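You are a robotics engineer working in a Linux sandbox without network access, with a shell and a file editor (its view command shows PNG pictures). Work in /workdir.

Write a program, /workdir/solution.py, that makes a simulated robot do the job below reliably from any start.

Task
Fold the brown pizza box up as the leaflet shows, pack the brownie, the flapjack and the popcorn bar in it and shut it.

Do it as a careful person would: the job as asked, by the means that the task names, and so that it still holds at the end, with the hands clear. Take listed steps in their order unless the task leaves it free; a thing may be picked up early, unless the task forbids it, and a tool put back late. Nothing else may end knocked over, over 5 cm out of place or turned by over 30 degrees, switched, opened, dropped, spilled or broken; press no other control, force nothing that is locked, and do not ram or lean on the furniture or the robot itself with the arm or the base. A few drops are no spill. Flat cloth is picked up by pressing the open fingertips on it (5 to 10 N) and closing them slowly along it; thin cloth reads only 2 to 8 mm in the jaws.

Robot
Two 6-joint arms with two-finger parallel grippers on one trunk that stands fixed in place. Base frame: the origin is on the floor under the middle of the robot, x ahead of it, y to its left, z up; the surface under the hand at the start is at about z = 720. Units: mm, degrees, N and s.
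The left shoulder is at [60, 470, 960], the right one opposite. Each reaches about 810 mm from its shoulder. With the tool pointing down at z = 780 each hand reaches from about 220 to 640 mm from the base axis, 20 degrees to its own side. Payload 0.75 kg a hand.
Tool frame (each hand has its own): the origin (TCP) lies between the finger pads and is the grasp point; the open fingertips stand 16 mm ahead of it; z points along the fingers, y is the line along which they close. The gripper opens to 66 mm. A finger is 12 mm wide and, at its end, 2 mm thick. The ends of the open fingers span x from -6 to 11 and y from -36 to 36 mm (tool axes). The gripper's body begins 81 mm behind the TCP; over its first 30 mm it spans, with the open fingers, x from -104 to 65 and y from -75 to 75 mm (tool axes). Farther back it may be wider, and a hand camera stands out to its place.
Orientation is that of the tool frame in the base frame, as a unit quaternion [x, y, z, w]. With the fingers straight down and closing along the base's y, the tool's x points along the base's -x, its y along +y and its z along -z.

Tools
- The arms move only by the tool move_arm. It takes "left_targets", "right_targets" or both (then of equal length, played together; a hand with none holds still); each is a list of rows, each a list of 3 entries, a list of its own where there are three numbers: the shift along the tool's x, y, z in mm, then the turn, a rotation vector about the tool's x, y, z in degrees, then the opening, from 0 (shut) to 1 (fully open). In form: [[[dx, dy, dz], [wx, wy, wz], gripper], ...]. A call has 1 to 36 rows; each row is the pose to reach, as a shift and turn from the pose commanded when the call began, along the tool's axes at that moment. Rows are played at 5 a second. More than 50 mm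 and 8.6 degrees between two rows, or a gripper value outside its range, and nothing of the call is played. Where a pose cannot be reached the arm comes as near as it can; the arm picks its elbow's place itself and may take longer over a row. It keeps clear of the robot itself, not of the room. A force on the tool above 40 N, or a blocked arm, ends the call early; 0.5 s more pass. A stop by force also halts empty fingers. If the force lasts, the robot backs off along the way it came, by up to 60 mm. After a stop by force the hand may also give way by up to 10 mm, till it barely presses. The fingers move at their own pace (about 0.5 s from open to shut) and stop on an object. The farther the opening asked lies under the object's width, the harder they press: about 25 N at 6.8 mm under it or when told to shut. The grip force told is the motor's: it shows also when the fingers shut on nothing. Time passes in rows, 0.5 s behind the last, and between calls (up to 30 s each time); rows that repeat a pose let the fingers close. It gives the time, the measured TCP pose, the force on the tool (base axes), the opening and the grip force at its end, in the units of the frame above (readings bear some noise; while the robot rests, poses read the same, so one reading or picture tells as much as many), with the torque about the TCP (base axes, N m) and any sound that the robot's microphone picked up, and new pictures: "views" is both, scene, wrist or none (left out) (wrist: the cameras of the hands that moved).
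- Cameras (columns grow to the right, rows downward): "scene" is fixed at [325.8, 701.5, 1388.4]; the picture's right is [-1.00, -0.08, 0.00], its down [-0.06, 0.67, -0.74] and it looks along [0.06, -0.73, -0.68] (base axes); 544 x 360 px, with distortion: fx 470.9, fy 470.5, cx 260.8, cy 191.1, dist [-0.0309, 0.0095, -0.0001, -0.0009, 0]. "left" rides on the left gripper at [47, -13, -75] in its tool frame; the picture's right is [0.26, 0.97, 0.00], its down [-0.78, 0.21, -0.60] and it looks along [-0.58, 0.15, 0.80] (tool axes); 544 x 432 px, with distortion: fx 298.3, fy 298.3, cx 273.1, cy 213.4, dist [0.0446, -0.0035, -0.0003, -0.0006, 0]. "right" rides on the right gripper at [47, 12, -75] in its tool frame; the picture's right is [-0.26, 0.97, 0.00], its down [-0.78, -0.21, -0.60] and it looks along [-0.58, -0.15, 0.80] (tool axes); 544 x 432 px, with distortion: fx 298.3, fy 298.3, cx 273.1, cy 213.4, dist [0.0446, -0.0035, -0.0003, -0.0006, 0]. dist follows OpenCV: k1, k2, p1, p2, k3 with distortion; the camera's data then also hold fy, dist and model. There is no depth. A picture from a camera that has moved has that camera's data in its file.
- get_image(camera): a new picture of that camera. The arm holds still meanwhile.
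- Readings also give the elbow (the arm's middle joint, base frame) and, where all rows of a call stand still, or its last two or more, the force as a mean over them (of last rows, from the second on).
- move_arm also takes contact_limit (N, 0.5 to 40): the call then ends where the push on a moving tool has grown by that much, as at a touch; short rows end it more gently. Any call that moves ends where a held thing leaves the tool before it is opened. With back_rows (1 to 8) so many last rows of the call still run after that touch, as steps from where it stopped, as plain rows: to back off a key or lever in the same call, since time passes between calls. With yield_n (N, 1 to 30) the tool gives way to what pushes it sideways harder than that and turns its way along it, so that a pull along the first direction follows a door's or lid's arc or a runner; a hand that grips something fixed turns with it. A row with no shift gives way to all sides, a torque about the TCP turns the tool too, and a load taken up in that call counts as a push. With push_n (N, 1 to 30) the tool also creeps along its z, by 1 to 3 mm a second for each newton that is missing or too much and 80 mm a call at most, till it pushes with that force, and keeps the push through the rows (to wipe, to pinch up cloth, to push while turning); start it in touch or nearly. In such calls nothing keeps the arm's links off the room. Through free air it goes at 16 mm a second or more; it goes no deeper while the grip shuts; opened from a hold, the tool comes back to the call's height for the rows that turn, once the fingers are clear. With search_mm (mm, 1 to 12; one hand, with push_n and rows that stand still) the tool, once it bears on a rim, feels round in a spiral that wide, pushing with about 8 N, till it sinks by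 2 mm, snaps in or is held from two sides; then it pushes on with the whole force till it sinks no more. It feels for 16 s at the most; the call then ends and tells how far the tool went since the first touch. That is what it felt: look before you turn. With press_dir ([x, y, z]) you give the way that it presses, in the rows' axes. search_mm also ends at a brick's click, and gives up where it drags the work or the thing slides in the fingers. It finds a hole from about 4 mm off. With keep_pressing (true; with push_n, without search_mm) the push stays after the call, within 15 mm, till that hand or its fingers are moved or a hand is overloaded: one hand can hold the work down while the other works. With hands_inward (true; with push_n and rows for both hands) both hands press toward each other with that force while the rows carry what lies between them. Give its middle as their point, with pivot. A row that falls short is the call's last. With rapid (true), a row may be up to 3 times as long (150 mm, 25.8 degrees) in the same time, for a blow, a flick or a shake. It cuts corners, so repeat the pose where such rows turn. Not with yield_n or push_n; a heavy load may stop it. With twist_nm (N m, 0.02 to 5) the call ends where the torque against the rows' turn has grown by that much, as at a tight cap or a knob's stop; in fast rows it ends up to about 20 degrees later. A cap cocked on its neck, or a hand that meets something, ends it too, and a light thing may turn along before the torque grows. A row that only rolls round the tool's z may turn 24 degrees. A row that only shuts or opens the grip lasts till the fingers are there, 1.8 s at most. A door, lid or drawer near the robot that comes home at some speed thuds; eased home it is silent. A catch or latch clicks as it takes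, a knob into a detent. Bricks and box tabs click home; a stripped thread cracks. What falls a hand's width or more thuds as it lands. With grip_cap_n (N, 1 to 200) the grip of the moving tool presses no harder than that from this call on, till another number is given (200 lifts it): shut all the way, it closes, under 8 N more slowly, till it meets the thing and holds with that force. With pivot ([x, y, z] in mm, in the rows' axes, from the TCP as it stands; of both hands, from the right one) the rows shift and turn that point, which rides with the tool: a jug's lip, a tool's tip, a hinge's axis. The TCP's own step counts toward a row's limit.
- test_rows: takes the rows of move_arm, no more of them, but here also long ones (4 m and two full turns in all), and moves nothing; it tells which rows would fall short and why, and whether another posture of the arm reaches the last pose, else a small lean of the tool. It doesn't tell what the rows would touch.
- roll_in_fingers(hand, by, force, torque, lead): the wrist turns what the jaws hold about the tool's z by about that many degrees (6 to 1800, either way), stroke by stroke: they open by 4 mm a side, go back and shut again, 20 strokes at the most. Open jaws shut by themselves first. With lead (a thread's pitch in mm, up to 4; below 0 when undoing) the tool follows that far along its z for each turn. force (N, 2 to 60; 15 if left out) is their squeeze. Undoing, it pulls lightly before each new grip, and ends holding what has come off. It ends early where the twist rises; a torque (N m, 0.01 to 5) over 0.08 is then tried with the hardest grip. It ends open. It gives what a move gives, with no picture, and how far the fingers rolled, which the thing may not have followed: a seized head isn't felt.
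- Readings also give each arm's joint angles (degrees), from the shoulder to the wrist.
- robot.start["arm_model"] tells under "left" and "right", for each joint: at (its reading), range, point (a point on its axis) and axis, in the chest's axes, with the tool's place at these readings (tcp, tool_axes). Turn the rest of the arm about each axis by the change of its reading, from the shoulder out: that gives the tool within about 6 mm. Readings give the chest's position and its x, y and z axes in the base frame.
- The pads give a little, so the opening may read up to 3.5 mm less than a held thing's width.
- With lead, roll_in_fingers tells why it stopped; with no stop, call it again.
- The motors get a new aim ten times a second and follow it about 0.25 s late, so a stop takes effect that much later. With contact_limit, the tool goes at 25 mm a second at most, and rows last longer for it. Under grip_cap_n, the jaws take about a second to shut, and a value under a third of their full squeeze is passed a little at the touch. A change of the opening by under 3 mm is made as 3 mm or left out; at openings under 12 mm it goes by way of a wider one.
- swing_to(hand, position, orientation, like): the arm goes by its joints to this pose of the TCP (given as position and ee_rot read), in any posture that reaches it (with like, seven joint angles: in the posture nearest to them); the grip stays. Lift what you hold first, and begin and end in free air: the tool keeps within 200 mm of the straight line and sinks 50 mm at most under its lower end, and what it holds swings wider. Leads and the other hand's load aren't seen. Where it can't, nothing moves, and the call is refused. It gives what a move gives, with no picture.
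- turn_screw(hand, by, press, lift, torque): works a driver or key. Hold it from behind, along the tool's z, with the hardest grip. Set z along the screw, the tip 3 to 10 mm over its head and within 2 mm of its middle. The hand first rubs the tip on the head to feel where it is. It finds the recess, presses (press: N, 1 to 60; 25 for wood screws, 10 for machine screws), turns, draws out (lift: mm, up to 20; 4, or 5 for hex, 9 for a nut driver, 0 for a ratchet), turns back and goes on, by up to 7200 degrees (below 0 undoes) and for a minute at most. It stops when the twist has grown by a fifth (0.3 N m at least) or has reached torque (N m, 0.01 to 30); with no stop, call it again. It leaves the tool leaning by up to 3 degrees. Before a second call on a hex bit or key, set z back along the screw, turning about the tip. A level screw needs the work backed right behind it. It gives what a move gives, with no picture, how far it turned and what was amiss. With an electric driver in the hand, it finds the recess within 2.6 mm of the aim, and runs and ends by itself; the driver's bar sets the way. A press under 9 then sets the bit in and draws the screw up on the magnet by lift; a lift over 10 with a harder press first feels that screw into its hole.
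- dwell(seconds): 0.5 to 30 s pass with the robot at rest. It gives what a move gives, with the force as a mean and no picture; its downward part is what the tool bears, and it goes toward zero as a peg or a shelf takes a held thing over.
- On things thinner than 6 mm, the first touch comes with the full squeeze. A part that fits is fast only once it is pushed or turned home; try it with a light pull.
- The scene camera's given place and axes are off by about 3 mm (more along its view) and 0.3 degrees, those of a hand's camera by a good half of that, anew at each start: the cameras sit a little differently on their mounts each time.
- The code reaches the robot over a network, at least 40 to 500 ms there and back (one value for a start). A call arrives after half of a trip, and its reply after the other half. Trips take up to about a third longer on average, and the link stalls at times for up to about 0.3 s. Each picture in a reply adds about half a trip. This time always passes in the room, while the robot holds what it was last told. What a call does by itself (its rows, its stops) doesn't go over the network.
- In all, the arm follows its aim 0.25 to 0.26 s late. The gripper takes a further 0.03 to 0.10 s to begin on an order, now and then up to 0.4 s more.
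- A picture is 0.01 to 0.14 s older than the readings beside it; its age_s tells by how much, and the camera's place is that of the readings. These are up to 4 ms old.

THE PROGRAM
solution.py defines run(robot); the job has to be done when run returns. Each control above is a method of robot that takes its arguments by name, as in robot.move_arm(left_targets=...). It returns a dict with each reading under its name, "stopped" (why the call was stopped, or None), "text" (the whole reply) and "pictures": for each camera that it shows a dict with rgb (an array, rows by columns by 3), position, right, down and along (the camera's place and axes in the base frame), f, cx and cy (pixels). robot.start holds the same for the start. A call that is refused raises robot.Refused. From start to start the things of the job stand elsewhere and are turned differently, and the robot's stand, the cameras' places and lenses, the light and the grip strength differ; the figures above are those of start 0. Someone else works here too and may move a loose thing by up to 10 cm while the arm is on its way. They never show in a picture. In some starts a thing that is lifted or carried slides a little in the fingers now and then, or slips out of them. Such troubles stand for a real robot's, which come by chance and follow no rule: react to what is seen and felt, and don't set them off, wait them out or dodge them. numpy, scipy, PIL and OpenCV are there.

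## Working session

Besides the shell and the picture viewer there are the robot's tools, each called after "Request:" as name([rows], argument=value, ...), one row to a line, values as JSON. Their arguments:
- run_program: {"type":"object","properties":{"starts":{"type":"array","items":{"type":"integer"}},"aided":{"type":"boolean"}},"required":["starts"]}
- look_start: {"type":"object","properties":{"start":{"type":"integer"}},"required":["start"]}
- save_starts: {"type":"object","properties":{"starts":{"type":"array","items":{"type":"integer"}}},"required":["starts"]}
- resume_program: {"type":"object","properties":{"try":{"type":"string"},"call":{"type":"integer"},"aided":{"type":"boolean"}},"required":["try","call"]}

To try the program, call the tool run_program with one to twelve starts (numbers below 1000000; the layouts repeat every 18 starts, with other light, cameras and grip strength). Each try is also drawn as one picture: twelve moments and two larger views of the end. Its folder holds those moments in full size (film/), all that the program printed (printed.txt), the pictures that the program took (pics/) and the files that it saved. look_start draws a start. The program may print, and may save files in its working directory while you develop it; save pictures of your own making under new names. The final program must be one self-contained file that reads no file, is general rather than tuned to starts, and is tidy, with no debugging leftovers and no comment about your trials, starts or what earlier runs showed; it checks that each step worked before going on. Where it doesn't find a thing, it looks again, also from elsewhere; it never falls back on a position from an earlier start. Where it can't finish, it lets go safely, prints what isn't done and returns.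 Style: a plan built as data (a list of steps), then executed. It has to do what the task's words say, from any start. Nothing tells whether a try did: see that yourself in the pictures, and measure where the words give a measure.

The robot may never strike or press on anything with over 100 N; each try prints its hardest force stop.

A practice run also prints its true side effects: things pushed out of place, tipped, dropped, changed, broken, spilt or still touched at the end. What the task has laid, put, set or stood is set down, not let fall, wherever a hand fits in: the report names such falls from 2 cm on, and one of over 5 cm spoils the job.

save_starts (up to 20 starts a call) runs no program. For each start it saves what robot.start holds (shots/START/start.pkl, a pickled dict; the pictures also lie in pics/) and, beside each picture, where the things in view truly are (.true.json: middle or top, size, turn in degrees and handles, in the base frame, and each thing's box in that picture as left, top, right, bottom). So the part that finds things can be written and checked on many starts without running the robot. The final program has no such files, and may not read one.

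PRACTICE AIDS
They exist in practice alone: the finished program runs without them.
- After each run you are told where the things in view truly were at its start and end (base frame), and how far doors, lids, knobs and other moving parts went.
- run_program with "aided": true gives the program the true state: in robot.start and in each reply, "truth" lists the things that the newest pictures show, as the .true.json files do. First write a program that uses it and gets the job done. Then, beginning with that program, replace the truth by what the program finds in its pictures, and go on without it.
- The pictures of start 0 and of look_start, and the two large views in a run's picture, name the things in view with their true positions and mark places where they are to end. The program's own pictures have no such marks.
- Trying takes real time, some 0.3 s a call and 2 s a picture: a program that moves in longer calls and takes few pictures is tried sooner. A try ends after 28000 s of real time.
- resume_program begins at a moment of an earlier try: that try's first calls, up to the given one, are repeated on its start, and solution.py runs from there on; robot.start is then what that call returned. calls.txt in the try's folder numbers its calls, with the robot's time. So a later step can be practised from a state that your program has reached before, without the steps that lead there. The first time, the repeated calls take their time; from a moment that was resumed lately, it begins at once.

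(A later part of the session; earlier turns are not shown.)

```bash
cd /workdir; cat src/p1_kin.py src/p2_box.py src/p6_plan.py src/p4b_things.py
```

```text
"""Folds the pizza box, packs the three bars and shuts the lid.

Lengths are in mm, forces in N; angles are in degrees, joint angles in radians.
"""
from collections import namedtuple
from itertools import product

import cv2
import numpy as np
from scipy.linalg import block_diag
from scipy.spatial import ConvexHull, cKDTree
from scipy.spatial.transform import Rotation

TABLE_Z = 720.0
HANDS = ("left", "right")


# ---------------------------------------------------------------- geometry

def vec(*values):
    return np.array(values, float)


def unit(v):
    return v / np.maximum(np.linalg.norm(v, axis=-1, keepdims=True), 1e-9)


def sin(angle):
    return np.sin(np.radians(angle))


def cos(angle):
    return np.cos(np.radians(angle))


def bearing(v):
    return np.degrees(np.arctan2(v[1], v[0]))


def spin(rotvec):
    """Rotation matrix of a rotation vector in radians."""
    return cv2.Rodrigues(np.asarray(rotvec, float))[0]


def turn(axis, angle):
    return spin(np.radians(angle) * np.asarray(axis, float))


def rotvec(matrix):
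    return Rotation.from_matrix(matrix).as_rotvec()


X, Y, Z = np.eye(3)


# -------------------------------------------------------------- kinematics

SHOULDER = {"left": vec(60, 470, 960), "right": vec(60, -470, 960)}
UPPER_ARM, FOREARM, HAND_LENGTH = vec(59.55, 0, 300), 300.0, 199.75
JOINT_SIGNS = {"left": vec(-1, 1, 1, -1, 1, -1), "right": np.ones(6)}
JOINT_LOW = np.radians([-170, -98, 24, -170, 8, -171])
JOINT_HIGH = np.radians([170, 68, 168, 170, 122, 171])
FULL_OPEN = 66.0


def chain(hand, q):
    """Tool position and rotation, and a point and an axis for each joint."""
    waist = spin(Z * q[0])
    fore = waist @ spin(Y * (q[1] + q[2]))
    rolled = fore @ spin(Z * q[3])
    rot = rolled @ spin(Y * q[4]) @ spin(Z * q[5])
    shoulder = SHOULDER[hand]
    elbow = shoulder + waist @ spin(Y * q[1]) @ UPPER_ARM
    wrist = elbow + FOREARM * fore[:, 2]
    points = np.array([shoulder, shoulder, elbow, wrist, wrist, wrist])
    axes = np.array([Z, waist[:, 1], waist[:, 1], fore[:, 2], rolled[:, 1], rot[:, 2]])
    return wrist + HAND_LENGTH * rot[:, 2], rot, points, axes


def forward(hand, q):
    return chain(hand, q)[:2]


def jacobian(hand, q, point=(0, 0, 0)):
    pos, rot, points, axes = chain(hand, q)
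    return np.vstack([np.cross(axes, pos + rot @ point - points).T, axes.T])


def inverse(hand, pos, rot):
    """Joint angles, with the elbow up, for one pose or many; a pose beyond reach gives a stretched arm."""
    x, y, z = (pos - HAND_LENGTH * rot[..., 2] - SHOULDER[hand]).T
    upper, crank = np.linalg.norm(UPPER_ARM), np.arctan2(UPPER_ARM[0], UPPER_ARM[2])
    bend = np.arccos(np.clip((x * x + y * y + z * z - upper ** 2 - FOREARM ** 2) / (2 * upper * FOREARM), -1, 1))
    waist = np.arctan2(y, x)
    pitch = np.arctan2(np.hypot(x, y), z) + bend - np.arctan2(FOREARM * np.sin(bend), upper + FOREARM * np.cos(bend))
    ahead, left, up = np.moveaxis(rot, (-2, -1), (0, 1))
    ahead, left = np.cos(waist) * ahead + np.sin(waist) * left, np.cos(waist) * left - np.sin(waist) * ahead
    under, along = np.cos(pitch) * ahead - np.sin(pitch) * up, np.sin(pitch) * ahead + np.cos(pitch) * up
    return vec(waist, pitch - bend - crank, bend + crank, np.arctan2(left[2], under[2]),
               np.arccos(np.clip(along[2], -1, 1)), np.arctan2(along[1], -along[0])).T


def within_limits(q):
    return bool(np.all(q >= JOINT_LOW) and np.all(q <= JOINT_HIGH))


def read_joints(reply, hand):
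    """The joint readings, sharpened with the finer reading of the tool's pose."""
    q = np.radians(np.delete(reply[hand + "_joint angles"], 2)) * JOINT_SIGNS[hand]
    pos, rot = forward(hand, q)
    read_rot = Rotation.from_quat(reply[hand + "_ee_rot"]).as_matrix()
    noise = np.repeat([0.1, 7e-4], 3)
    error = np.r_[reply[hand + "_position"] - pos, rotvec(read_rot @ rot.T)] / noise
    jac = jacobian(hand, q) / noise[:, None]
    return q + np.linalg.solve(jac.T @ jac + np.eye(6) / 6e-4 ** 2, jac.T @ error)


# ----------------------------------------------------------- the box's shape
# Box frame: origin on the table under the middle of the bottom, u across the
# box, v toward the lid, z up. "near" is the side at +u, "far" the one at -u.

CARD = 3.0
SIDE_U, EAR_V, WALL_V, WALL = 86.5, 88.2, 91.6, 49.2
LID_V, FLAP_V, WING_U = 140.9, 313.8, 82.5


def mirrored(half):
    return half + [(-u, v) for u, v in half[::-1]]


def panel_table():
    """Name, parent and outline of each panel; the outline's last side is its hinge."""
    rows = [
        ("bottom", None, mirrored([(SIDE_U, -WALL_V), (SIDE_U, WALL_V)])),
        ("front", "bottom", mirrored([(SIDE_U, -WALL_V), (SIDE_U, -140.6)])),
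        ("top", "front", mirrored([(83.0, -140.6), (83.0, -147.5)])),
        ("inner", "top", mirrored([(82.5, -147.5), (82.5, -192.7)])),
        ("back", "bottom", mirrored([(SIDE_U, WALL_V), (SIDE_U, LID_V)])),
        ("lid", "back", mirrored([(WING_U, LID_V), (WING_U, FLAP_V)])),
        ("flap", "lid", mirrored([(76.0, FLAP_V), (66.0, 352.5)])),
    ]
    for side, sign in (("near", 1), ("far", -1)):
        for name, parent, outline in (
                (" side", "bottom", [(SIDE_U, -EAR_V), (135.7, -EAR_V), (135.7, EAR_V), (SIDE_U, EAR_V)]),
                (" front ear", side + " side", [(88.8, -EAR_V), (88.8, -147), (123, -147), (134, -127), (134, -EAR_V)]),
                (" back ear", side + " side", [(88.8, EAR_V), (88.8, 143.6), (123, 143.6), (134, 124), (134, EAR_V)]),
                (" wing", "lid", [(WING_U, 145), (100, 157), (112, 172), (121, 191), (121, 296), (WING_U, 310)])):
            rows.append((side + name, parent, [(sign * u, v) for u, v in outline]))
    return rows


class Panel:
    def __init__(self, name, parent, outline):
        self.name, self.parent = name, parent
        self.corners = np.array([(u, v, CARD / 2) for u, v in outline])
        outward = unit(np.cross(np.roll(self.corners, -1, 0) - self.corners, Z))
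        self.outward = outward * np.sign(outward[0] @ (self.corners[0] - self.corners.mean(0)))
        self.axis = np.cross(Z, self.outward[-1])


PANELS = [Panel(*row) for row in panel_table()]
INDEX = {panel.name: i for i, panel in enumerate(PANELS)}
PARENT = np.array([INDEX.get(panel.parent, 0) for panel in PANELS])
CARRIES = np.linalg.matrix_power(np.eye(len(PANELS)) + np.eye(len(PANELS))[PARENT].T, 3) > 0
SLOTS = [((sign * 30, v), (sign * 66, v), out) for sign in (1, -1) for v, out in ((-87.0, Y), (-82.2, -Y))]


class Box:
    """The box's place (x, y, yaw) followed by the angle of each hinge."""
    SIZE = 2 + len(PANELS)

    def __init__(self, state):
        self.state = np.array(state, float)
        self.yaw = self.state[2]
        self.origin, self.axes = vec(*self.state[:2], TABLE_Z), turn(Z, self.yaw)
        rots, shifts = [self.axes], [self.origin]
        for panel, parent, angle in zip(PANELS[1:], PARENT[1:], self.state[3:]):
            rots.append(rots[parent] @ turn(panel.axis, angle))
            shifts.append(shifts[parent] + (rots[parent] - rots[-1]) @ panel.corners[0])
        self.rots, self.shifts = np.array(rots), np.array(shifts)

    def __getitem__(self, name):
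        return self.state[2 + INDEX[name]]

    def folded(self, angles):
        state = self.state.copy()
        for name, angle in angles.items():
            state[2 + INDEX[name]] = angle
        return Box(state)

    def to_base(self, point):
        return self.origin + np.asarray(point, float) @ self.axes.T

    def to_box(self, point):
        return (point - self.origin) @ self.axes

    def on_panel(self, name, u, v, above=0.0):
        """Where the blank's point (u, v) now lies, in the box frame."""
        i = INDEX[name]
        return self.to_box(self.rots[i] @ vec(u, v, CARD / 2 + above) + self.shifts[i])

    def corners(self, name):
        i = INDEX[name]
        return PANELS[i].corners @ self.rots[i].T + self.shifts[i]

    def hides(self, eye, points):
        """Which of the points lie behind a panel, seen from the eye."""
        hidden = np.zeros(len(points), bool)
        distance = np.linalg.norm(points - eye, axis=1)
        for panel, rot, shift in zip(PANELS, self.rots, self.shifts):
            start, ends = (eye - shift) @ rot, (points - shift) @ rot
            share = (CARD / 2 - start[2]) / (ends[:, 2] - start[2] + 1e-9)
            hits = start + share[:, None] * (ends - start)
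            inside = (((hits[:, None] - panel.corners) * panel.outward).sum(2) < 1.0).all(1)
            hidden |= inside & (share > 0) & ((1 - share) * distance > 0) & (abs(ends[:, 2] - CARD / 2) > CARD)
        return hidden


class Strokes:
    """The box's cut edges and creases, divided into short straight strokes."""
    LENGTH, SAMPLES = 17.0, 9

    def __init__(self):
        sides = [(0, vec(*a, CARD / 2), vec(*b, CARD / 2), out, False) for a, b, out in SLOTS]
        for i, panel in enumerate(PANELS):
            children = [child for child in PANELS if child.parent == panel.name]
            for k, (a, b, out) in enumerate(zip(panel.corners, np.roll(panel.corners, -1, 0), panel.outward)):
                if not any(child.outward[-1] @ out < -0.999 for child in children):
                    sides.append((i, a, b, out, k == len(panel.corners) - 1))
        rows = []
        for i, a, b, out, crease in sides:
            count = round(np.linalg.norm(b - a) / self.LENGTH)
            for k in range(count):
                shares = (k + np.linspace(0.08, 0.92, self.SAMPLES)) / count
                rows.append((i, a + shares[:, None] * (b - a), out, crease))
        self.panel, self.points, self.outward, self.crease = map(np.array, zip(*rows))

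    def seen_from(self, box, eye):
        """Both rims of each stroke in its panel's frame, and which strokes show as dark lines."""
        sight = np.einsum("nij,ni->nj", box.rots[self.panel], eye - box.shifts[self.panel]) - self.points.mean(1)
        face = np.sign(sight[:, 2])
        cut_shows = ((sight * self.outward).sum(1) > 0) & ~self.crease
        bend = np.r_[0, box.state[3:]][self.panel]
        inset = np.where(self.crease & (face > 0), np.tan(np.radians(np.clip(bend, 0, 120)) / 2), 0)
        upper = self.points + (CARD / 2 * (face[:, None] * Z - inset[:, None] * self.outward))[:, None]
        lower = upper - (CARD * face * cut_shows)[:, None, None] * Z
        return np.stack([upper, lower], 1), self.crease & (abs(bend) < 25)

    def place(self, box, rims, chosen):
        panel = self.panel[chosen]
        return np.einsum("nij,nabj->nabi", box.rots[panel], rims[chosen]) + box.shifts[panel][:, None, None]


STROKES = Strokes()


# ------------------------------------------------- keeping clear of things

def fill(corners, step):
    """Points spread over a flat convex polygon and along its rim."""
    rim = np.vstack([np.linspace(a, b, int(np.linalg.norm(b - a) / step) + 1, endpoint=False)
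                     for a, b in zip(corners, np.roll(corners, -1, 0))])
    middle = rim.mean(0)
    rings = int(np.linalg.norm(rim - middle, axis=1).min() / (1.5 * step))
    return np.vstack([rim] + [middle + (k + 0.5) / (rings + 0.5) * (rim[::2] - middle) for k in range(rings)])


def wires(shape, step=20.0):
    """Points along the lines that join a shape's corners."""
    return np.vstack([np.linspace(a, b, int(np.linalg.norm(b - a) / step) + 2)
                      for i, a in enumerate(shape) for b in shape[:i] if np.isclose(a, b).sum() == 2] + [shape])


PANEL_POINTS = [fill(panel.corners, 15) for panel in PANELS]
BODY_BLOCKS = np.array([(shape.min(0), shape.max(0)) for shape in hand_shapes(0)[2:]])
BODY_POINTS = np.unique(np.vstack([wires(shape) for shape in hand_shapes(0)[2:]]), axis=0)
FINGER_FACES = np.unique(ConvexHull(finger_shape(1, 0)).equations.round(4), axis=0)
PLATFORM = fill(np.array([(x, y, 835) for x, y in ((130, -560), (190, -560), (190, 560), (130, 560))]), 18)


def box_points(box):
    return np.vstack([points @ rot.T + shift for points, rot, shift in zip(PANEL_POINTS, box.rots, box.shifts)])


def arm_points(hand, pose):
    _, _, joints, axes = chain(hand, inverse(hand, pose.pos, pose.rot))
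    around = 40 * np.array([axes[1], np.cross(axes[1], axes[3])])
    forearm = np.linspace(joints[2], joints[3], 8)[:, None] + np.vstack([around, -around])
    local = np.vstack([BODY_POINTS, *hand_shapes(pose.opening)[:2]])
    return np.vstack([pose.pos + local @ pose.rot.T, *forearm])


def clearance(hand, pose, points, fingers=True):
    """The distance, up to 60 mm, between the points and the arm in this pose."""
    local = (points - pose.pos) @ pose.rot
    local = local[(abs(local - (-23, 0, -100)) < (150, 136, 176)).all(1)]
    outside = np.maximum(np.maximum(BODY_BLOCKS[:, :1] - local, local - BODY_BLOCKS[:, 1:]), 0)
    gap = np.sqrt((outside ** 2).sum(2).min(initial=3600))
    if fingers:
        local[:, 1] = abs(local[:, 1]) - pose.opening / 2
        gap = (local @ FINGER_FACES[:, :3].T + FINGER_FACES[:, 3]).max(1).min(initial=gap)
    elbow, wrist = chain(hand, inverse(hand, pose.pos, pose.rot))[2][2:4]
    high = points[points[:, 2] > wrist[2] - 100] - wrist
    along = np.clip(high @ (elbow - wrist) / FOREARM ** 2, 0, 1)
    return (np.linalg.norm(high - along[:, None] * (elbow - wrist), axis=1) - 45).min(initial=gap)


def some(poses):
    return poses[:2] + poses[:1:-max(len(poses) // 7, 1)]


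class Room:
    """What stands around the box: points to keep the arms from, and the table that it takes up."""

    def __init__(self, surfaces, last_y):
        self.points, self.last_y = np.vstack([PLATFORM, *surfaces]), last_y
        fence = np.linspace((0, last_y - 110, 0), (900, last_y - 110, 0), 90)
        self.taken = cKDTree(np.vstack([fence, *surfaces])[:, :2])

    def gap(self, box):
        return self.taken.query(box_points(box)[:, :2], distance_upper_bound=60)[0].min()

    def ease(self, arm, poses, card, other=(), least=-np.inf):
        """How freely the arm takes these poses; from 1 on it has all the room that it should have."""
        ease = arm.leeway(poses) / 6
        for pose in some(poses):
            if ease <= least:
                break
            ease = min(ease, clearance(arm.hand, pose, self.points) / 10, (pose.pos[1] - self.last_y) / 10,
                       clearance(arm.hand, pose, card, fingers=False) / 6,
                       ((BODY_POINTS @ pose.rot[2]).min() + pose.pos[2] - TABLE_Z) / 10,
                       clearance(arm.hand, pose, other) / 30 if len(other) else ease)
        return ease


def raised(hand, pose, height):
    """The pose lifted to at least this height, and drawn in if that takes it beyond reach."""
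    pose = pose.but(Z * max(TABLE_Z + height - pose.pos[2], 0), push=(0, 0, 0))
    while inverse(hand, pose.pos, pose.rot)[2] < JOINT_LOW[2] + np.radians(5):
        pose = pose.but(5 * unit(SHOULDER[hand] - pose.pos) * (1, 1, 0))
    return pose


def route(arm, goal, points):
    """A way through free air to the goal, or None."""
    ends = np.array([arm.pose.pos, goal.pos])
    needed = np.array([clearance(arm.hand, pose, points) for pose in (arm.pose, goal)]) - 4
    for height in (0, 120, 180, 250, 330):
        start, end = raised(arm.hand, arm.pose, height), raised(arm.hand, goal, height)
        for stops in ([start, end], [start, parked(arm.hand), end]):
            way = [start] + [pose for a, b in zip(stops, stops[1:]) for pose in arm.swing(a, b)] + [goal]
            poses = (a.toward(b, share) for a, b in zip([arm.pose] + way, way)
                     for share in np.linspace(0, 1, a.rows_to(b, 25) + 1)[1:])
            if all(arm.reaches(pose) and clearance(arm.hand, pose, points)
                   > min(25, *(needed + 0.2 * np.maximum(np.linalg.norm(ends - pose.pos, axis=1) - 60, 0)))
                   for pose in poses):
                return way
    return None


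def hand_rot(closing, lean=0.0, toward=0.0):
    """Fingers down and closing along one bearing, the hand then leaning toward another."""
    y = vec(cos(closing), sin(closing), 0)
    return turn(vec(-sin(toward), cos(toward), 0), lean) @ np.column_stack([np.cross(Z, y), y, -Z])


def parked(hand):
    if hand == "left":
        return Pose(vec(310, 300, 960), hand_rot(15), FULL_OPEN)
    return Pose(vec(330, -480, 1000), hand_rot(165), FULL_OPEN)


# ------------------------------------------ the bars, the tray, the leaflet

BAR = vec(118, 38, 24)
BAR_NAMES = ("brownie", "flapjack", "popcorn bar")


class Bar:
    """A bar's frame: the origin in the middle of its foot, the first axis along it."""

    def __init__(self, origin, yaw):
        self.origin, self.yaw, self.axes = origin, yaw, turn(Z, yaw)
        self.corners = self.to_base(block((-0.5, 0.5), (-0.5, 0.5), (0, 1)) * BAR)
        self.top = self.corners[[1, 3, 7, 5]]

    def to_base(self, point):
        return self.origin + np.asarray(point, float) @ self.axes.T
```

```bash
cd /workdir; cat src/p3_view.py src/p4_track.py
```

```text
# ----------------------------------------------------------------- pictures

TIP = vec(3.5, 0, 16.7)


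def block(xs, ys, zs):
    return np.array([(x, y, z) for x in xs for y in ys for z in zs], float)


def finger_shape(sign, opening):
    sections = (((-1.5, 9), (0, 2), 16), ((-24, 21), (5, 27), -38), ((-30, 21), (5, 27), -72))
    return np.vstack([block(xs, [sign * (opening / 2 + y) for y in ys], [z]) for xs, ys, z in sections])


def hand_shapes(opening):
    """Convex pieces of a hand in its tool frame, the two fingers first."""
    return [finger_shape(1, opening), finger_shape(-1, opening), block((-40, 24), (-76, 76), (-72, -100)),
            block((-50, 22), (-26, 26), (-100, -215)), block((-112, -45), (-24, 24), (-92, -145)),
            block((20, 66), (-24, 24), (-68, -98))]


class View:
    """One picture with its camera's place, and how strongly lines show in it."""

    def __init__(self, name, reply):
        picture = reply["pictures"][name]
        self.name, self.rgb = name, np.asarray(picture["rgb"], np.uint8)
        self.lens = np.array([[picture["f"], 0, picture["cx"]],
                              [0, picture.get("fy", picture["f"]), picture["cy"]], [0, 0, 1]])
        self.distortion = np.array(picture.get("dist", np.zeros(5)), float)
        self.eye = np.array(picture["position"], float)
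        self.axes = spin(rotvec(np.column_stack([picture[key] for key in ("right", "down", "along")])))
        self.joints = {hand: read_joints(reply, hand) for hand in HANDS}
        self.opening = {hand: reply[hand + "_grip_width"] for hand in HANDS}
        pos, rot = forward(name, self.joints[name]) if name in HANDS else (np.zeros(3), np.eye(3))
        self.mount = (self.eye - pos) @ rot, rot.T @ self.axes
        self.clear = np.ones(self.rgb.shape[:2], np.uint8)
        self.filter()

    def filter(self):
        red, green, blue = np.log(self.rgb.astype(np.float32) + 8).transpose(2, 0, 1)
        light = (red + green + blue) / 3
        slopes = []
        for channel, blur, least in ((light, 1.1, 2e-3), (green - blue, 1.6, 7e-4), (red - green, 1.6, 5e-4)):
            down, across = np.gradient(cv2.GaussianBlur(channel, (0, 0), blur))
            noise = max(1.5 * min(np.median(abs(across)), np.median(abs(down))), least)
            slopes.append((across / noise, down / noise))
        self.slopes = [np.dstack(part).astype(np.float32) for part in zip(*slopes)]
        self.bends = []
        for blur in (1.6, 3.2):
            down, across = np.gradient(cv2.GaussianBlur(light, (0, 0), blur))
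            bend = np.dstack([np.gradient(across, axis=1), np.gradient(across, axis=0), np.gradient(down, axis=0)])
            self.bends.append((bend * blur ** 2 / 0.003).astype(np.float32))

    def project(self, points):
        local = (points - self.eye) @ self.axes
        x, y = np.moveaxis(local[..., :2] / np.maximum(local[..., 2:], 1.0), -1, 0)
        k1, k2, p1, p2 = self.distortion[:4]
        r = np.minimum(x * x + y * y, 2.5)
        gain = 1 + k1 * r + k2 * r * r + np.clip(2 * (p1 * y + p2 * x), -0.01, 0.01)
        return np.stack([x * gain + p2 * r, y * gain + p1 * r], -1) * self.lens.diagonal()[:2] + self.lens[:2, 2]

    def cover(self, shapes):
        """Marks the pixels as unusable that these convex shapes may hide."""
        self.clear[:] = 1
        for shape in shapes:
            depth = (shape - self.eye) @ self.axes[:, 2] - 8
            ahead = depth > 0
            cuts = [a + (b - a) * da / (da - db) for a, da in zip(shape[ahead], depth[ahead])
                    for b, db in zip(shape[~ahead], depth[~ahead])]
            if ahead.any():
                pixels = np.clip(self.project(np.array([*shape[ahead], *cuts])), -2e4, 2e4)
                cv2.fillConvexPoly(self.clear, cv2.convexHull(pixels.astype(np.int32)), 0)
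        self.clear = cv2.erode(self.clear, np.ones((11, 11), np.uint8), borderValue=0)

    @staticmethod
    def sample(image, pixels):
        flat = pixels.reshape(-1, 2).astype(np.float32)
        grid = np.resize(flat, (len(flat) // 512 + 1, 512, 2))
        values = cv2.remap(image, grid, None, cv2.INTER_LINEAR).reshape(-1, *image.shape[2:])
        return values[:len(flat)].reshape(pixels.shape[:-1] + image.shape[2:])

    def strength(self, pixels, dark):
        """How far strokes (..., rim, sample, 2) stand out of the noise; nan where they are covered."""
        along = pixels[..., 0, -1, :] - pixels[..., 0, 0, :]
        ny, nx = np.moveaxis(unit(along) * (1, -1), -1, 0)
        across, down = (self.sample(slope, pixels).mean(-2) for slope in self.slopes)
        step = np.linalg.norm(across * nx[..., None, None] + down * ny[..., None, None], axis=-1)
        fine, coarse = (self.sample(bend, pixels[..., 0, :, :]).mean(-2) for bend in self.bends)
        share = np.clip(np.linalg.norm(along, axis=-1) / 12 - 0.7, 0, 1)[..., None]
        valley = ((fine + share * (coarse - fine)) * np.stack([nx * nx, 2 * nx * ny, ny * ny], -1)).sum(-1)
        usable = self.sample(self.clear, pixels[..., 0, ::4, :]).all(-1)
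        return np.where(usable, np.where(dark, np.maximum(valley, 0), np.sqrt(step).mean(-1) ** 2), np.nan)

    def offsets(self, pixels, dark, reach):
        """For each stroke its normal, the way along that to the line in the picture, and a weight."""
        normal = stroke_normals(pixels)
        ways = np.linspace(-1, 1, 41) * np.maximum(2.5 * reach, 4)[:, None]
        shifted = pixels[:, None] + (ways[..., None] * normal[:, None])[:, :, None, None]
        level = self.strength(shifted, dark[:, None])
        before, here, after = level[:, :-2], level[:, 1:-1], level[:, 2:]
        merit = np.where((here >= before) & (here > after), conviction(here) * here ** 0.25, 0)
        best = (merit * np.exp(-0.5 * (ways[:, 1:-1] / np.maximum(1.3 * reach, 2)[:, None]) ** 2)).argmax(1)
        rows = np.arange(len(best))
        a, b, c = before[rows, best], here[rows, best], after[rows, best]
        way = ways[rows, best + 1] + (ways[:, 1] - ways[:, 0]) * 0.5 * (a - c) / (a - 2 * b + c - 1e-9)
        found = merit[rows, best] > 0
        return normal, np.where(found, way, 0), np.where(found, conviction(b), 0)

    def peaks(self, pixels, dark):
        """From 0 to 1: how surely a line lies right on each stroke."""
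        ways = vec(-5, -3.5, 3.5, 5, -1, 0, 1)[:, None] * stroke_normals(pixels)[:, None]
        level = np.nan_to_num(self.strength(pixels[:, None] + ways[:, :, None, None], dark[:, None]))
        return conviction(np.maximum(level[:, 4:].max(1) - 0.5 * level[:, :4].mean(1), 0))


def stroke_normals(pixels):
    return unit(pixels[:, 0, -1] - pixels[:, 0, 0])[:, ::-1] * (-1, 1)


def conviction(strength):
    return strength ** 3 / (strength ** 3 + 2.5 ** 3)


# ------------------------------------------- tracking the box and the arms

def fingertip_strokes(opening):
    """The outline of both fingertips as the hand's own camera sees it."""
    upper, lower = vec(8.0, opening / 2 + 0.2, 16.9), vec(-1.6, opening / 2 + 0.2, 16.3)
    lines = [(upper, lower - upper)]
    for k in range(3):
        for start, way in ((lower, vec(-0.37, 0.105, -1) * 9), (upper + 2.6 * Y, vec(0.2, 0.44, -1) * 9)):
            lines.append((start + k * way, way))
    points = np.array([start + np.linspace(0.15, 0.85, 9)[:, None] * way for start, way in lines])
    return np.stack([np.vstack([points, points * (1, -1, 1)])] * 2, 1)


def pixel_rates(view, points, normals):
    """Pixels along each normal for each mm that its point moves."""
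    return np.stack([((view.project(points + d) - view.project(points)) * normals).sum(1) for d in np.eye(3)], 1)


def measure_mount(view):
    """The hand camera's place in the tool frame, corrected by where the fingertips show."""
    given, view.axes = view.mount
    points, shift = fingertip_strokes(view.opening[view.name]), np.zeros(3)
    slopes, view.slopes = view.slopes, [slope / 6 for slope in view.slopes]
    for reach in (9, 7, 5, 3, 2, 1.5):
        view.eye = given + shift
        normals, ways, weights = view.offsets(view.project(points), np.zeros(len(points), bool),
                                              np.full(len(points), reach))
        rates, step = -pixel_rates(view, points.mean((1, 2)), normals), np.zeros(3)
        for _ in range(4):
            trust = weights / (1 + ((ways - rates @ step) / (0.5 * reach)) ** 2)
            step = np.linalg.solve((rates.T * trust) @ rates + np.eye(3) / 9, rates.T @ (trust * ways) - shift / 9)
        shift += step
    view.slopes = slopes
    return given + shift, view.axes


def arm_shapes(hand, q, opening):
    """Convex pieces of a whole arm in the base frame, the two fingers first."""
    pos, rot, points, axes = chain(hand, q)
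    shapes = [pos + shape @ rot.T for shape in hand_shapes(opening)]
    for a, b in ((points[1], points[2]), (points[2], points[3])):
        along = unit(b - a)
        frame = np.array([along, axes[1], np.cross(along, axes[1])])
        shapes.append(a + block((-35, np.linalg.norm(b - a) + 20), (-45, 45), (-35, 35)) @ frame)
    return shapes


def joint_error_spread(hand):
    """The readings of the joints are off by some degrees, yet the fingertips by a few mm only."""
    q = inverse(hand, vec(380, 0.3 * SHOULDER[hand][1], 800), np.diag([-1.0, 1, -1]))
    rates = np.radians(jacobian(hand, q)[:3]) / 7.0
    return np.linalg.inv(np.diag(vec(1.2, 1.2, 2, 3, 3, 4) ** -2) + rates.T @ rates)


class Tracker:
    """Estimates the box's state together with the errors of the arms' and cameras' readings."""
    BOX = slice(0, Box.SIZE)
    PART = {name: slice(Box.SIZE + 6 * k, Box.SIZE + 6 * k + 6) for k, name in enumerate((*HANDS, "scene"))}
    PLAY = vec(1.0, 1.0, 1.0, 0.3, 0.3, 0.3)

    def __init__(self, mounts):
        self.mounts = mounts
        self.spread = block_diag(np.eye(Box.SIZE) * 0.01, *map(joint_error_spread, HANDS),
                                 np.diag(vec(3, 3, 4, 0.3, 0.3, 0.3) ** 2))
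        self.state = np.zeros(len(self.spread))
        self.play = {hand: np.zeros(6) for hand in HANDS}
        self.screens = []

    @property
    def box(self):
        return Box(self.state[self.BOX])

    def expect(self, box, doubt):
        """Takes the box to be about in this state; a doubt of zero keeps what is known."""
        self.state[self.BOX] = box.state
        for i in np.flatnonzero(doubt):
            self.spread[i, i] += doubt[i] ** 2

    def true_joints(self, hand, q, state=None):
        return q + np.radians((self.state if state is None else state)[self.PART[hand]])

    def aim(self, view, state=None, play=None):
        """Puts the view's camera in its true place; gives a point and its twist per unit of each error."""
        state = self.state if state is None else state
        per_degree = np.diag([1, 1, 1, *[np.radians(1)] * 3])
        if view.name in HANDS:
            play = self.play[view.name] if play is None else play
            q = self.true_joints(view.name, view.joints[view.name], state)
            pos, rot = forward(view.name, q)
            pos, rot = pos + play[:3], spin(np.radians(play[3:])) @ rot
            view.eye, view.axes = pos + rot @ self.mounts[view.name][0], rot @ self.mounts[view.name][1]
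            return pos, np.hstack([np.radians(jacobian(view.name, q)), per_degree])
        error = state[self.PART["scene"]]
        view.eye, view.axes = view.mount[0] + error[:3], spin(np.radians(error[3:])) @ view.mount[1]
        return view.eye, np.hstack([per_degree, np.zeros((6, 6))])

    def prepare(self, view):
        self.aim(view, play=np.zeros(6))
        shapes = list(self.screens)
        for hand in HANDS:
            pieces = arm_shapes(hand, self.true_joints(hand, view.joints[hand]), view.opening[hand])
            shapes += pieces[:2] if hand == view.name else pieces
        view.cover(shapes)
        return view

    @staticmethod
    def strokes_in(view, box, panels=None):
        """The strokes that the view shows: their numbers, middles and pixels, and which are dark lines."""
        rims, dark = STROKES.seen_from(box, view.eye)
        chosen = np.arange(len(dark)) if panels is None else np.flatnonzero(panels[STROKES.panel])
        points = STROKES.place(box, rims, chosen)
        pixels, middles = view.project(points), points[:, 0].mean(1)
        shown = view.sample(view.clear, pixels[:, 0, ::4]).all(1) & ((middles - view.eye) @ view.axes[:, 2] > 30)
        shown &= np.linalg.norm(pixels[:, 0, -1] - pixels[:, 0, 0], axis=1) > 2.5
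        shown[shown] = ~box.hides(view.eye, middles[shown])
        return chosen[shown], middles[shown], pixels[shown], dark[chosen[shown]]

    @staticmethod
    def box_rates(box, chosen, middles, rates):
        """Pixels that each stroke moves for each unit of the box's state."""
        columns = [rates[:, 0], rates[:, 1], np.cross(middles - box.origin, rates)[:, 2] * np.radians(1)]
        for i, panel in enumerate(PANELS[1:], 1):
            moment = np.cross(middles - box.corners(panel.name)[0], rates) @ box.rots[i] @ panel.axis
            columns.append(moment * np.radians(1) * CARRIES[i, STROKES.panel[chosen]])
        return np.stack(columns, 1)

    def refine(self, views, rounds=9, unknown_place=False):
        """Draws the model onto the pictures' lines, searching ever nearer as the doubt shrinks."""
        known = len(self.state)
        prior = np.r_[self.state, np.zeros(6 * len(views))]
        window = np.diag(np.r_[np.zeros(known), np.tile(self.PLAY ** 2, len(views))])
        window[:known, :known] = self.spread
        firmness = np.linalg.inv(window + np.diag(np.arange(len(prior)) < 3) * 1e4 * unknown_place)
        state = prior.copy()
        for _ in range(rounds):
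            box, parts = Box(state[self.BOX]), []
            for k, view in enumerate(views):
                own = np.arange(known + 6 * k, known + 6 * k + 6)
                centre, twists = self.aim(view, state, state[own])
                chosen, middles, pixels, dark = self.strokes_in(view, box)
                if len(chosen) == 0:
                    continue
                rates = pixel_rates(view, middles, stroke_normals(pixels))
                jac = np.zeros((len(chosen), len(state)))
                jac[:, self.BOX] = self.box_rates(box, chosen, middles, rates)
                jac[:, np.r_[self.PART[view.name], own]] = -np.hstack([rates, np.cross(middles - centre, rates)]) @ twists
                noise = np.hypot(0.7, 0.5 * np.linalg.norm(rates, axis=1))
                reach = np.minimum(np.sqrt(((jac @ window) * jac).sum(1) + noise ** 2), 14)
                parts.append((jac, noise, reach, *view.offsets(pixels, dark, reach)[1:]))
            if not parts:
                return
            jac, noise, reach, ways, weights = map(np.concatenate, zip(*parts))
            step = np.zeros(len(state))
            for narrow in (1.5, 1.0, 0.7, 0.5, 0.4):
                width = np.maximum(narrow * reach, 1.7 * noise)
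                trust = 0.4 * weights / noise ** 2 / (1 + ((ways - jac @ step) / width) ** 2) ** 2
                spread = np.linalg.inv(firmness + (jac.T * (trust * 1.7 * noise / width)) @ jac)
                step = spread @ (jac.T @ (trust * 1.7 * noise / width * ways) + firmness @ (prior - state))
            state += step
            window = 0.4 * window + 0.6 * spread
        self.state, self.spread = state[:known], spread[:known, :known]
        for view, play in zip(views, state[known:].reshape(-1, 6)):
            self.play[view.name] = play
            self.aim(view)

    def support(self, views, box, panels=None):
        """The conviction of each of the box's strokes that the views should show."""
        found = [np.zeros(0)]
        for view in views:
            chosen, _, pixels, dark = self.strokes_in(view, box, panels)
            if len(chosen):
                found.append(view.peaks(pixels, dark))
        return np.concatenate(found)


def blank_candidates(view, count=3):
    """Likely places (x, y, yaw) of the flat blank, from its creases and edges in a plan of the table."""
    scale, half = 2.5, 200
    centre = view.eye + view.axes[:, 2] * (TABLE_Z + CARD - view.eye[2]) / view.axes[2, 2]
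    grid = np.dstack([*np.meshgrid(*[np.arange(-half, half) * scale] * 2), np.zeros((2 * half, 2 * half))])
    light = cv2.GaussianBlur(np.log(view.rgb.astype(np.float32).mean(2) + 8), (0, 0), 1.0)
    light[view.clear == 0] = np.nan
    corner = vec(-145, -205)
    patterns = np.zeros((2, 2, 230, 116), np.float32)
    for points, outward, crease in zip(STROKES.points, STROKES.outward, STROKES.crease):
        slit = abs(abs(points[0, 0]) - SIDE_U) < 3
        if abs(outward).max() > 0.99:
            ends = np.round((points[[0, -1], :2] - corner) / scale).astype(int)
            cv2.line(patterns[int(abs(outward[1]) > 0.5), int(crease or slit)], *ends.tolist(), 1)
    found = []
    for yaw in range(0, 180, 3):
        plan = view.sample(np.pad(light, ((0, 1), (0, 1))), view.project(centre + grid @ turn(Z, yaw).T))
        plan[plan < 1] = np.nan
        scores = [0, 0]
        for axis in (0, 1):
            smooth = cv2.GaussianBlur(plan, (0, 0), sigmaX=(0.8, 2.5)[axis], sigmaY=(2.5, 0.8)[axis])
            slope = np.gradient(smooth, axis=1 - axis)
            lines = (0.5 * np.minimum(abs(slope) / 0.015, 1), np.clip(np.gradient(slope, axis=1 - axis) / 0.01, 0, 1))
            for line, pattern in zip(lines, patterns[axis]):
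                line = np.nan_to_num(line - np.nanmean(line)).astype(np.float32)
                pattern = cv2.GaussianBlur(pattern, (0, 0), 1.2) - cv2.GaussianBlur(pattern, (0, 0), 5)
                for flip in (0, 1):
                    scores[flip] += cv2.matchTemplate(np.rot90(line, 2 * flip).copy(), pattern, cv2.TM_CCORR)
        for flip, score in enumerate(scores):
            _, best, _, at = cv2.minMaxLoc(score)
            place = centre + turn(Z, yaw + 180 * flip)[:, :2] @ ((np.array(at) - half + flip) * scale - corner)
            found.append((best, vec(*place[:2], yaw + 180 * flip)))
    picked = []
    for _, place in sorted(found, key=lambda item: -item[0]):
        if all(np.linalg.norm((place - other) * (1, 1, 3)) > 25 for other in picked):
            picked.append(place)
    return picked[:count]
```

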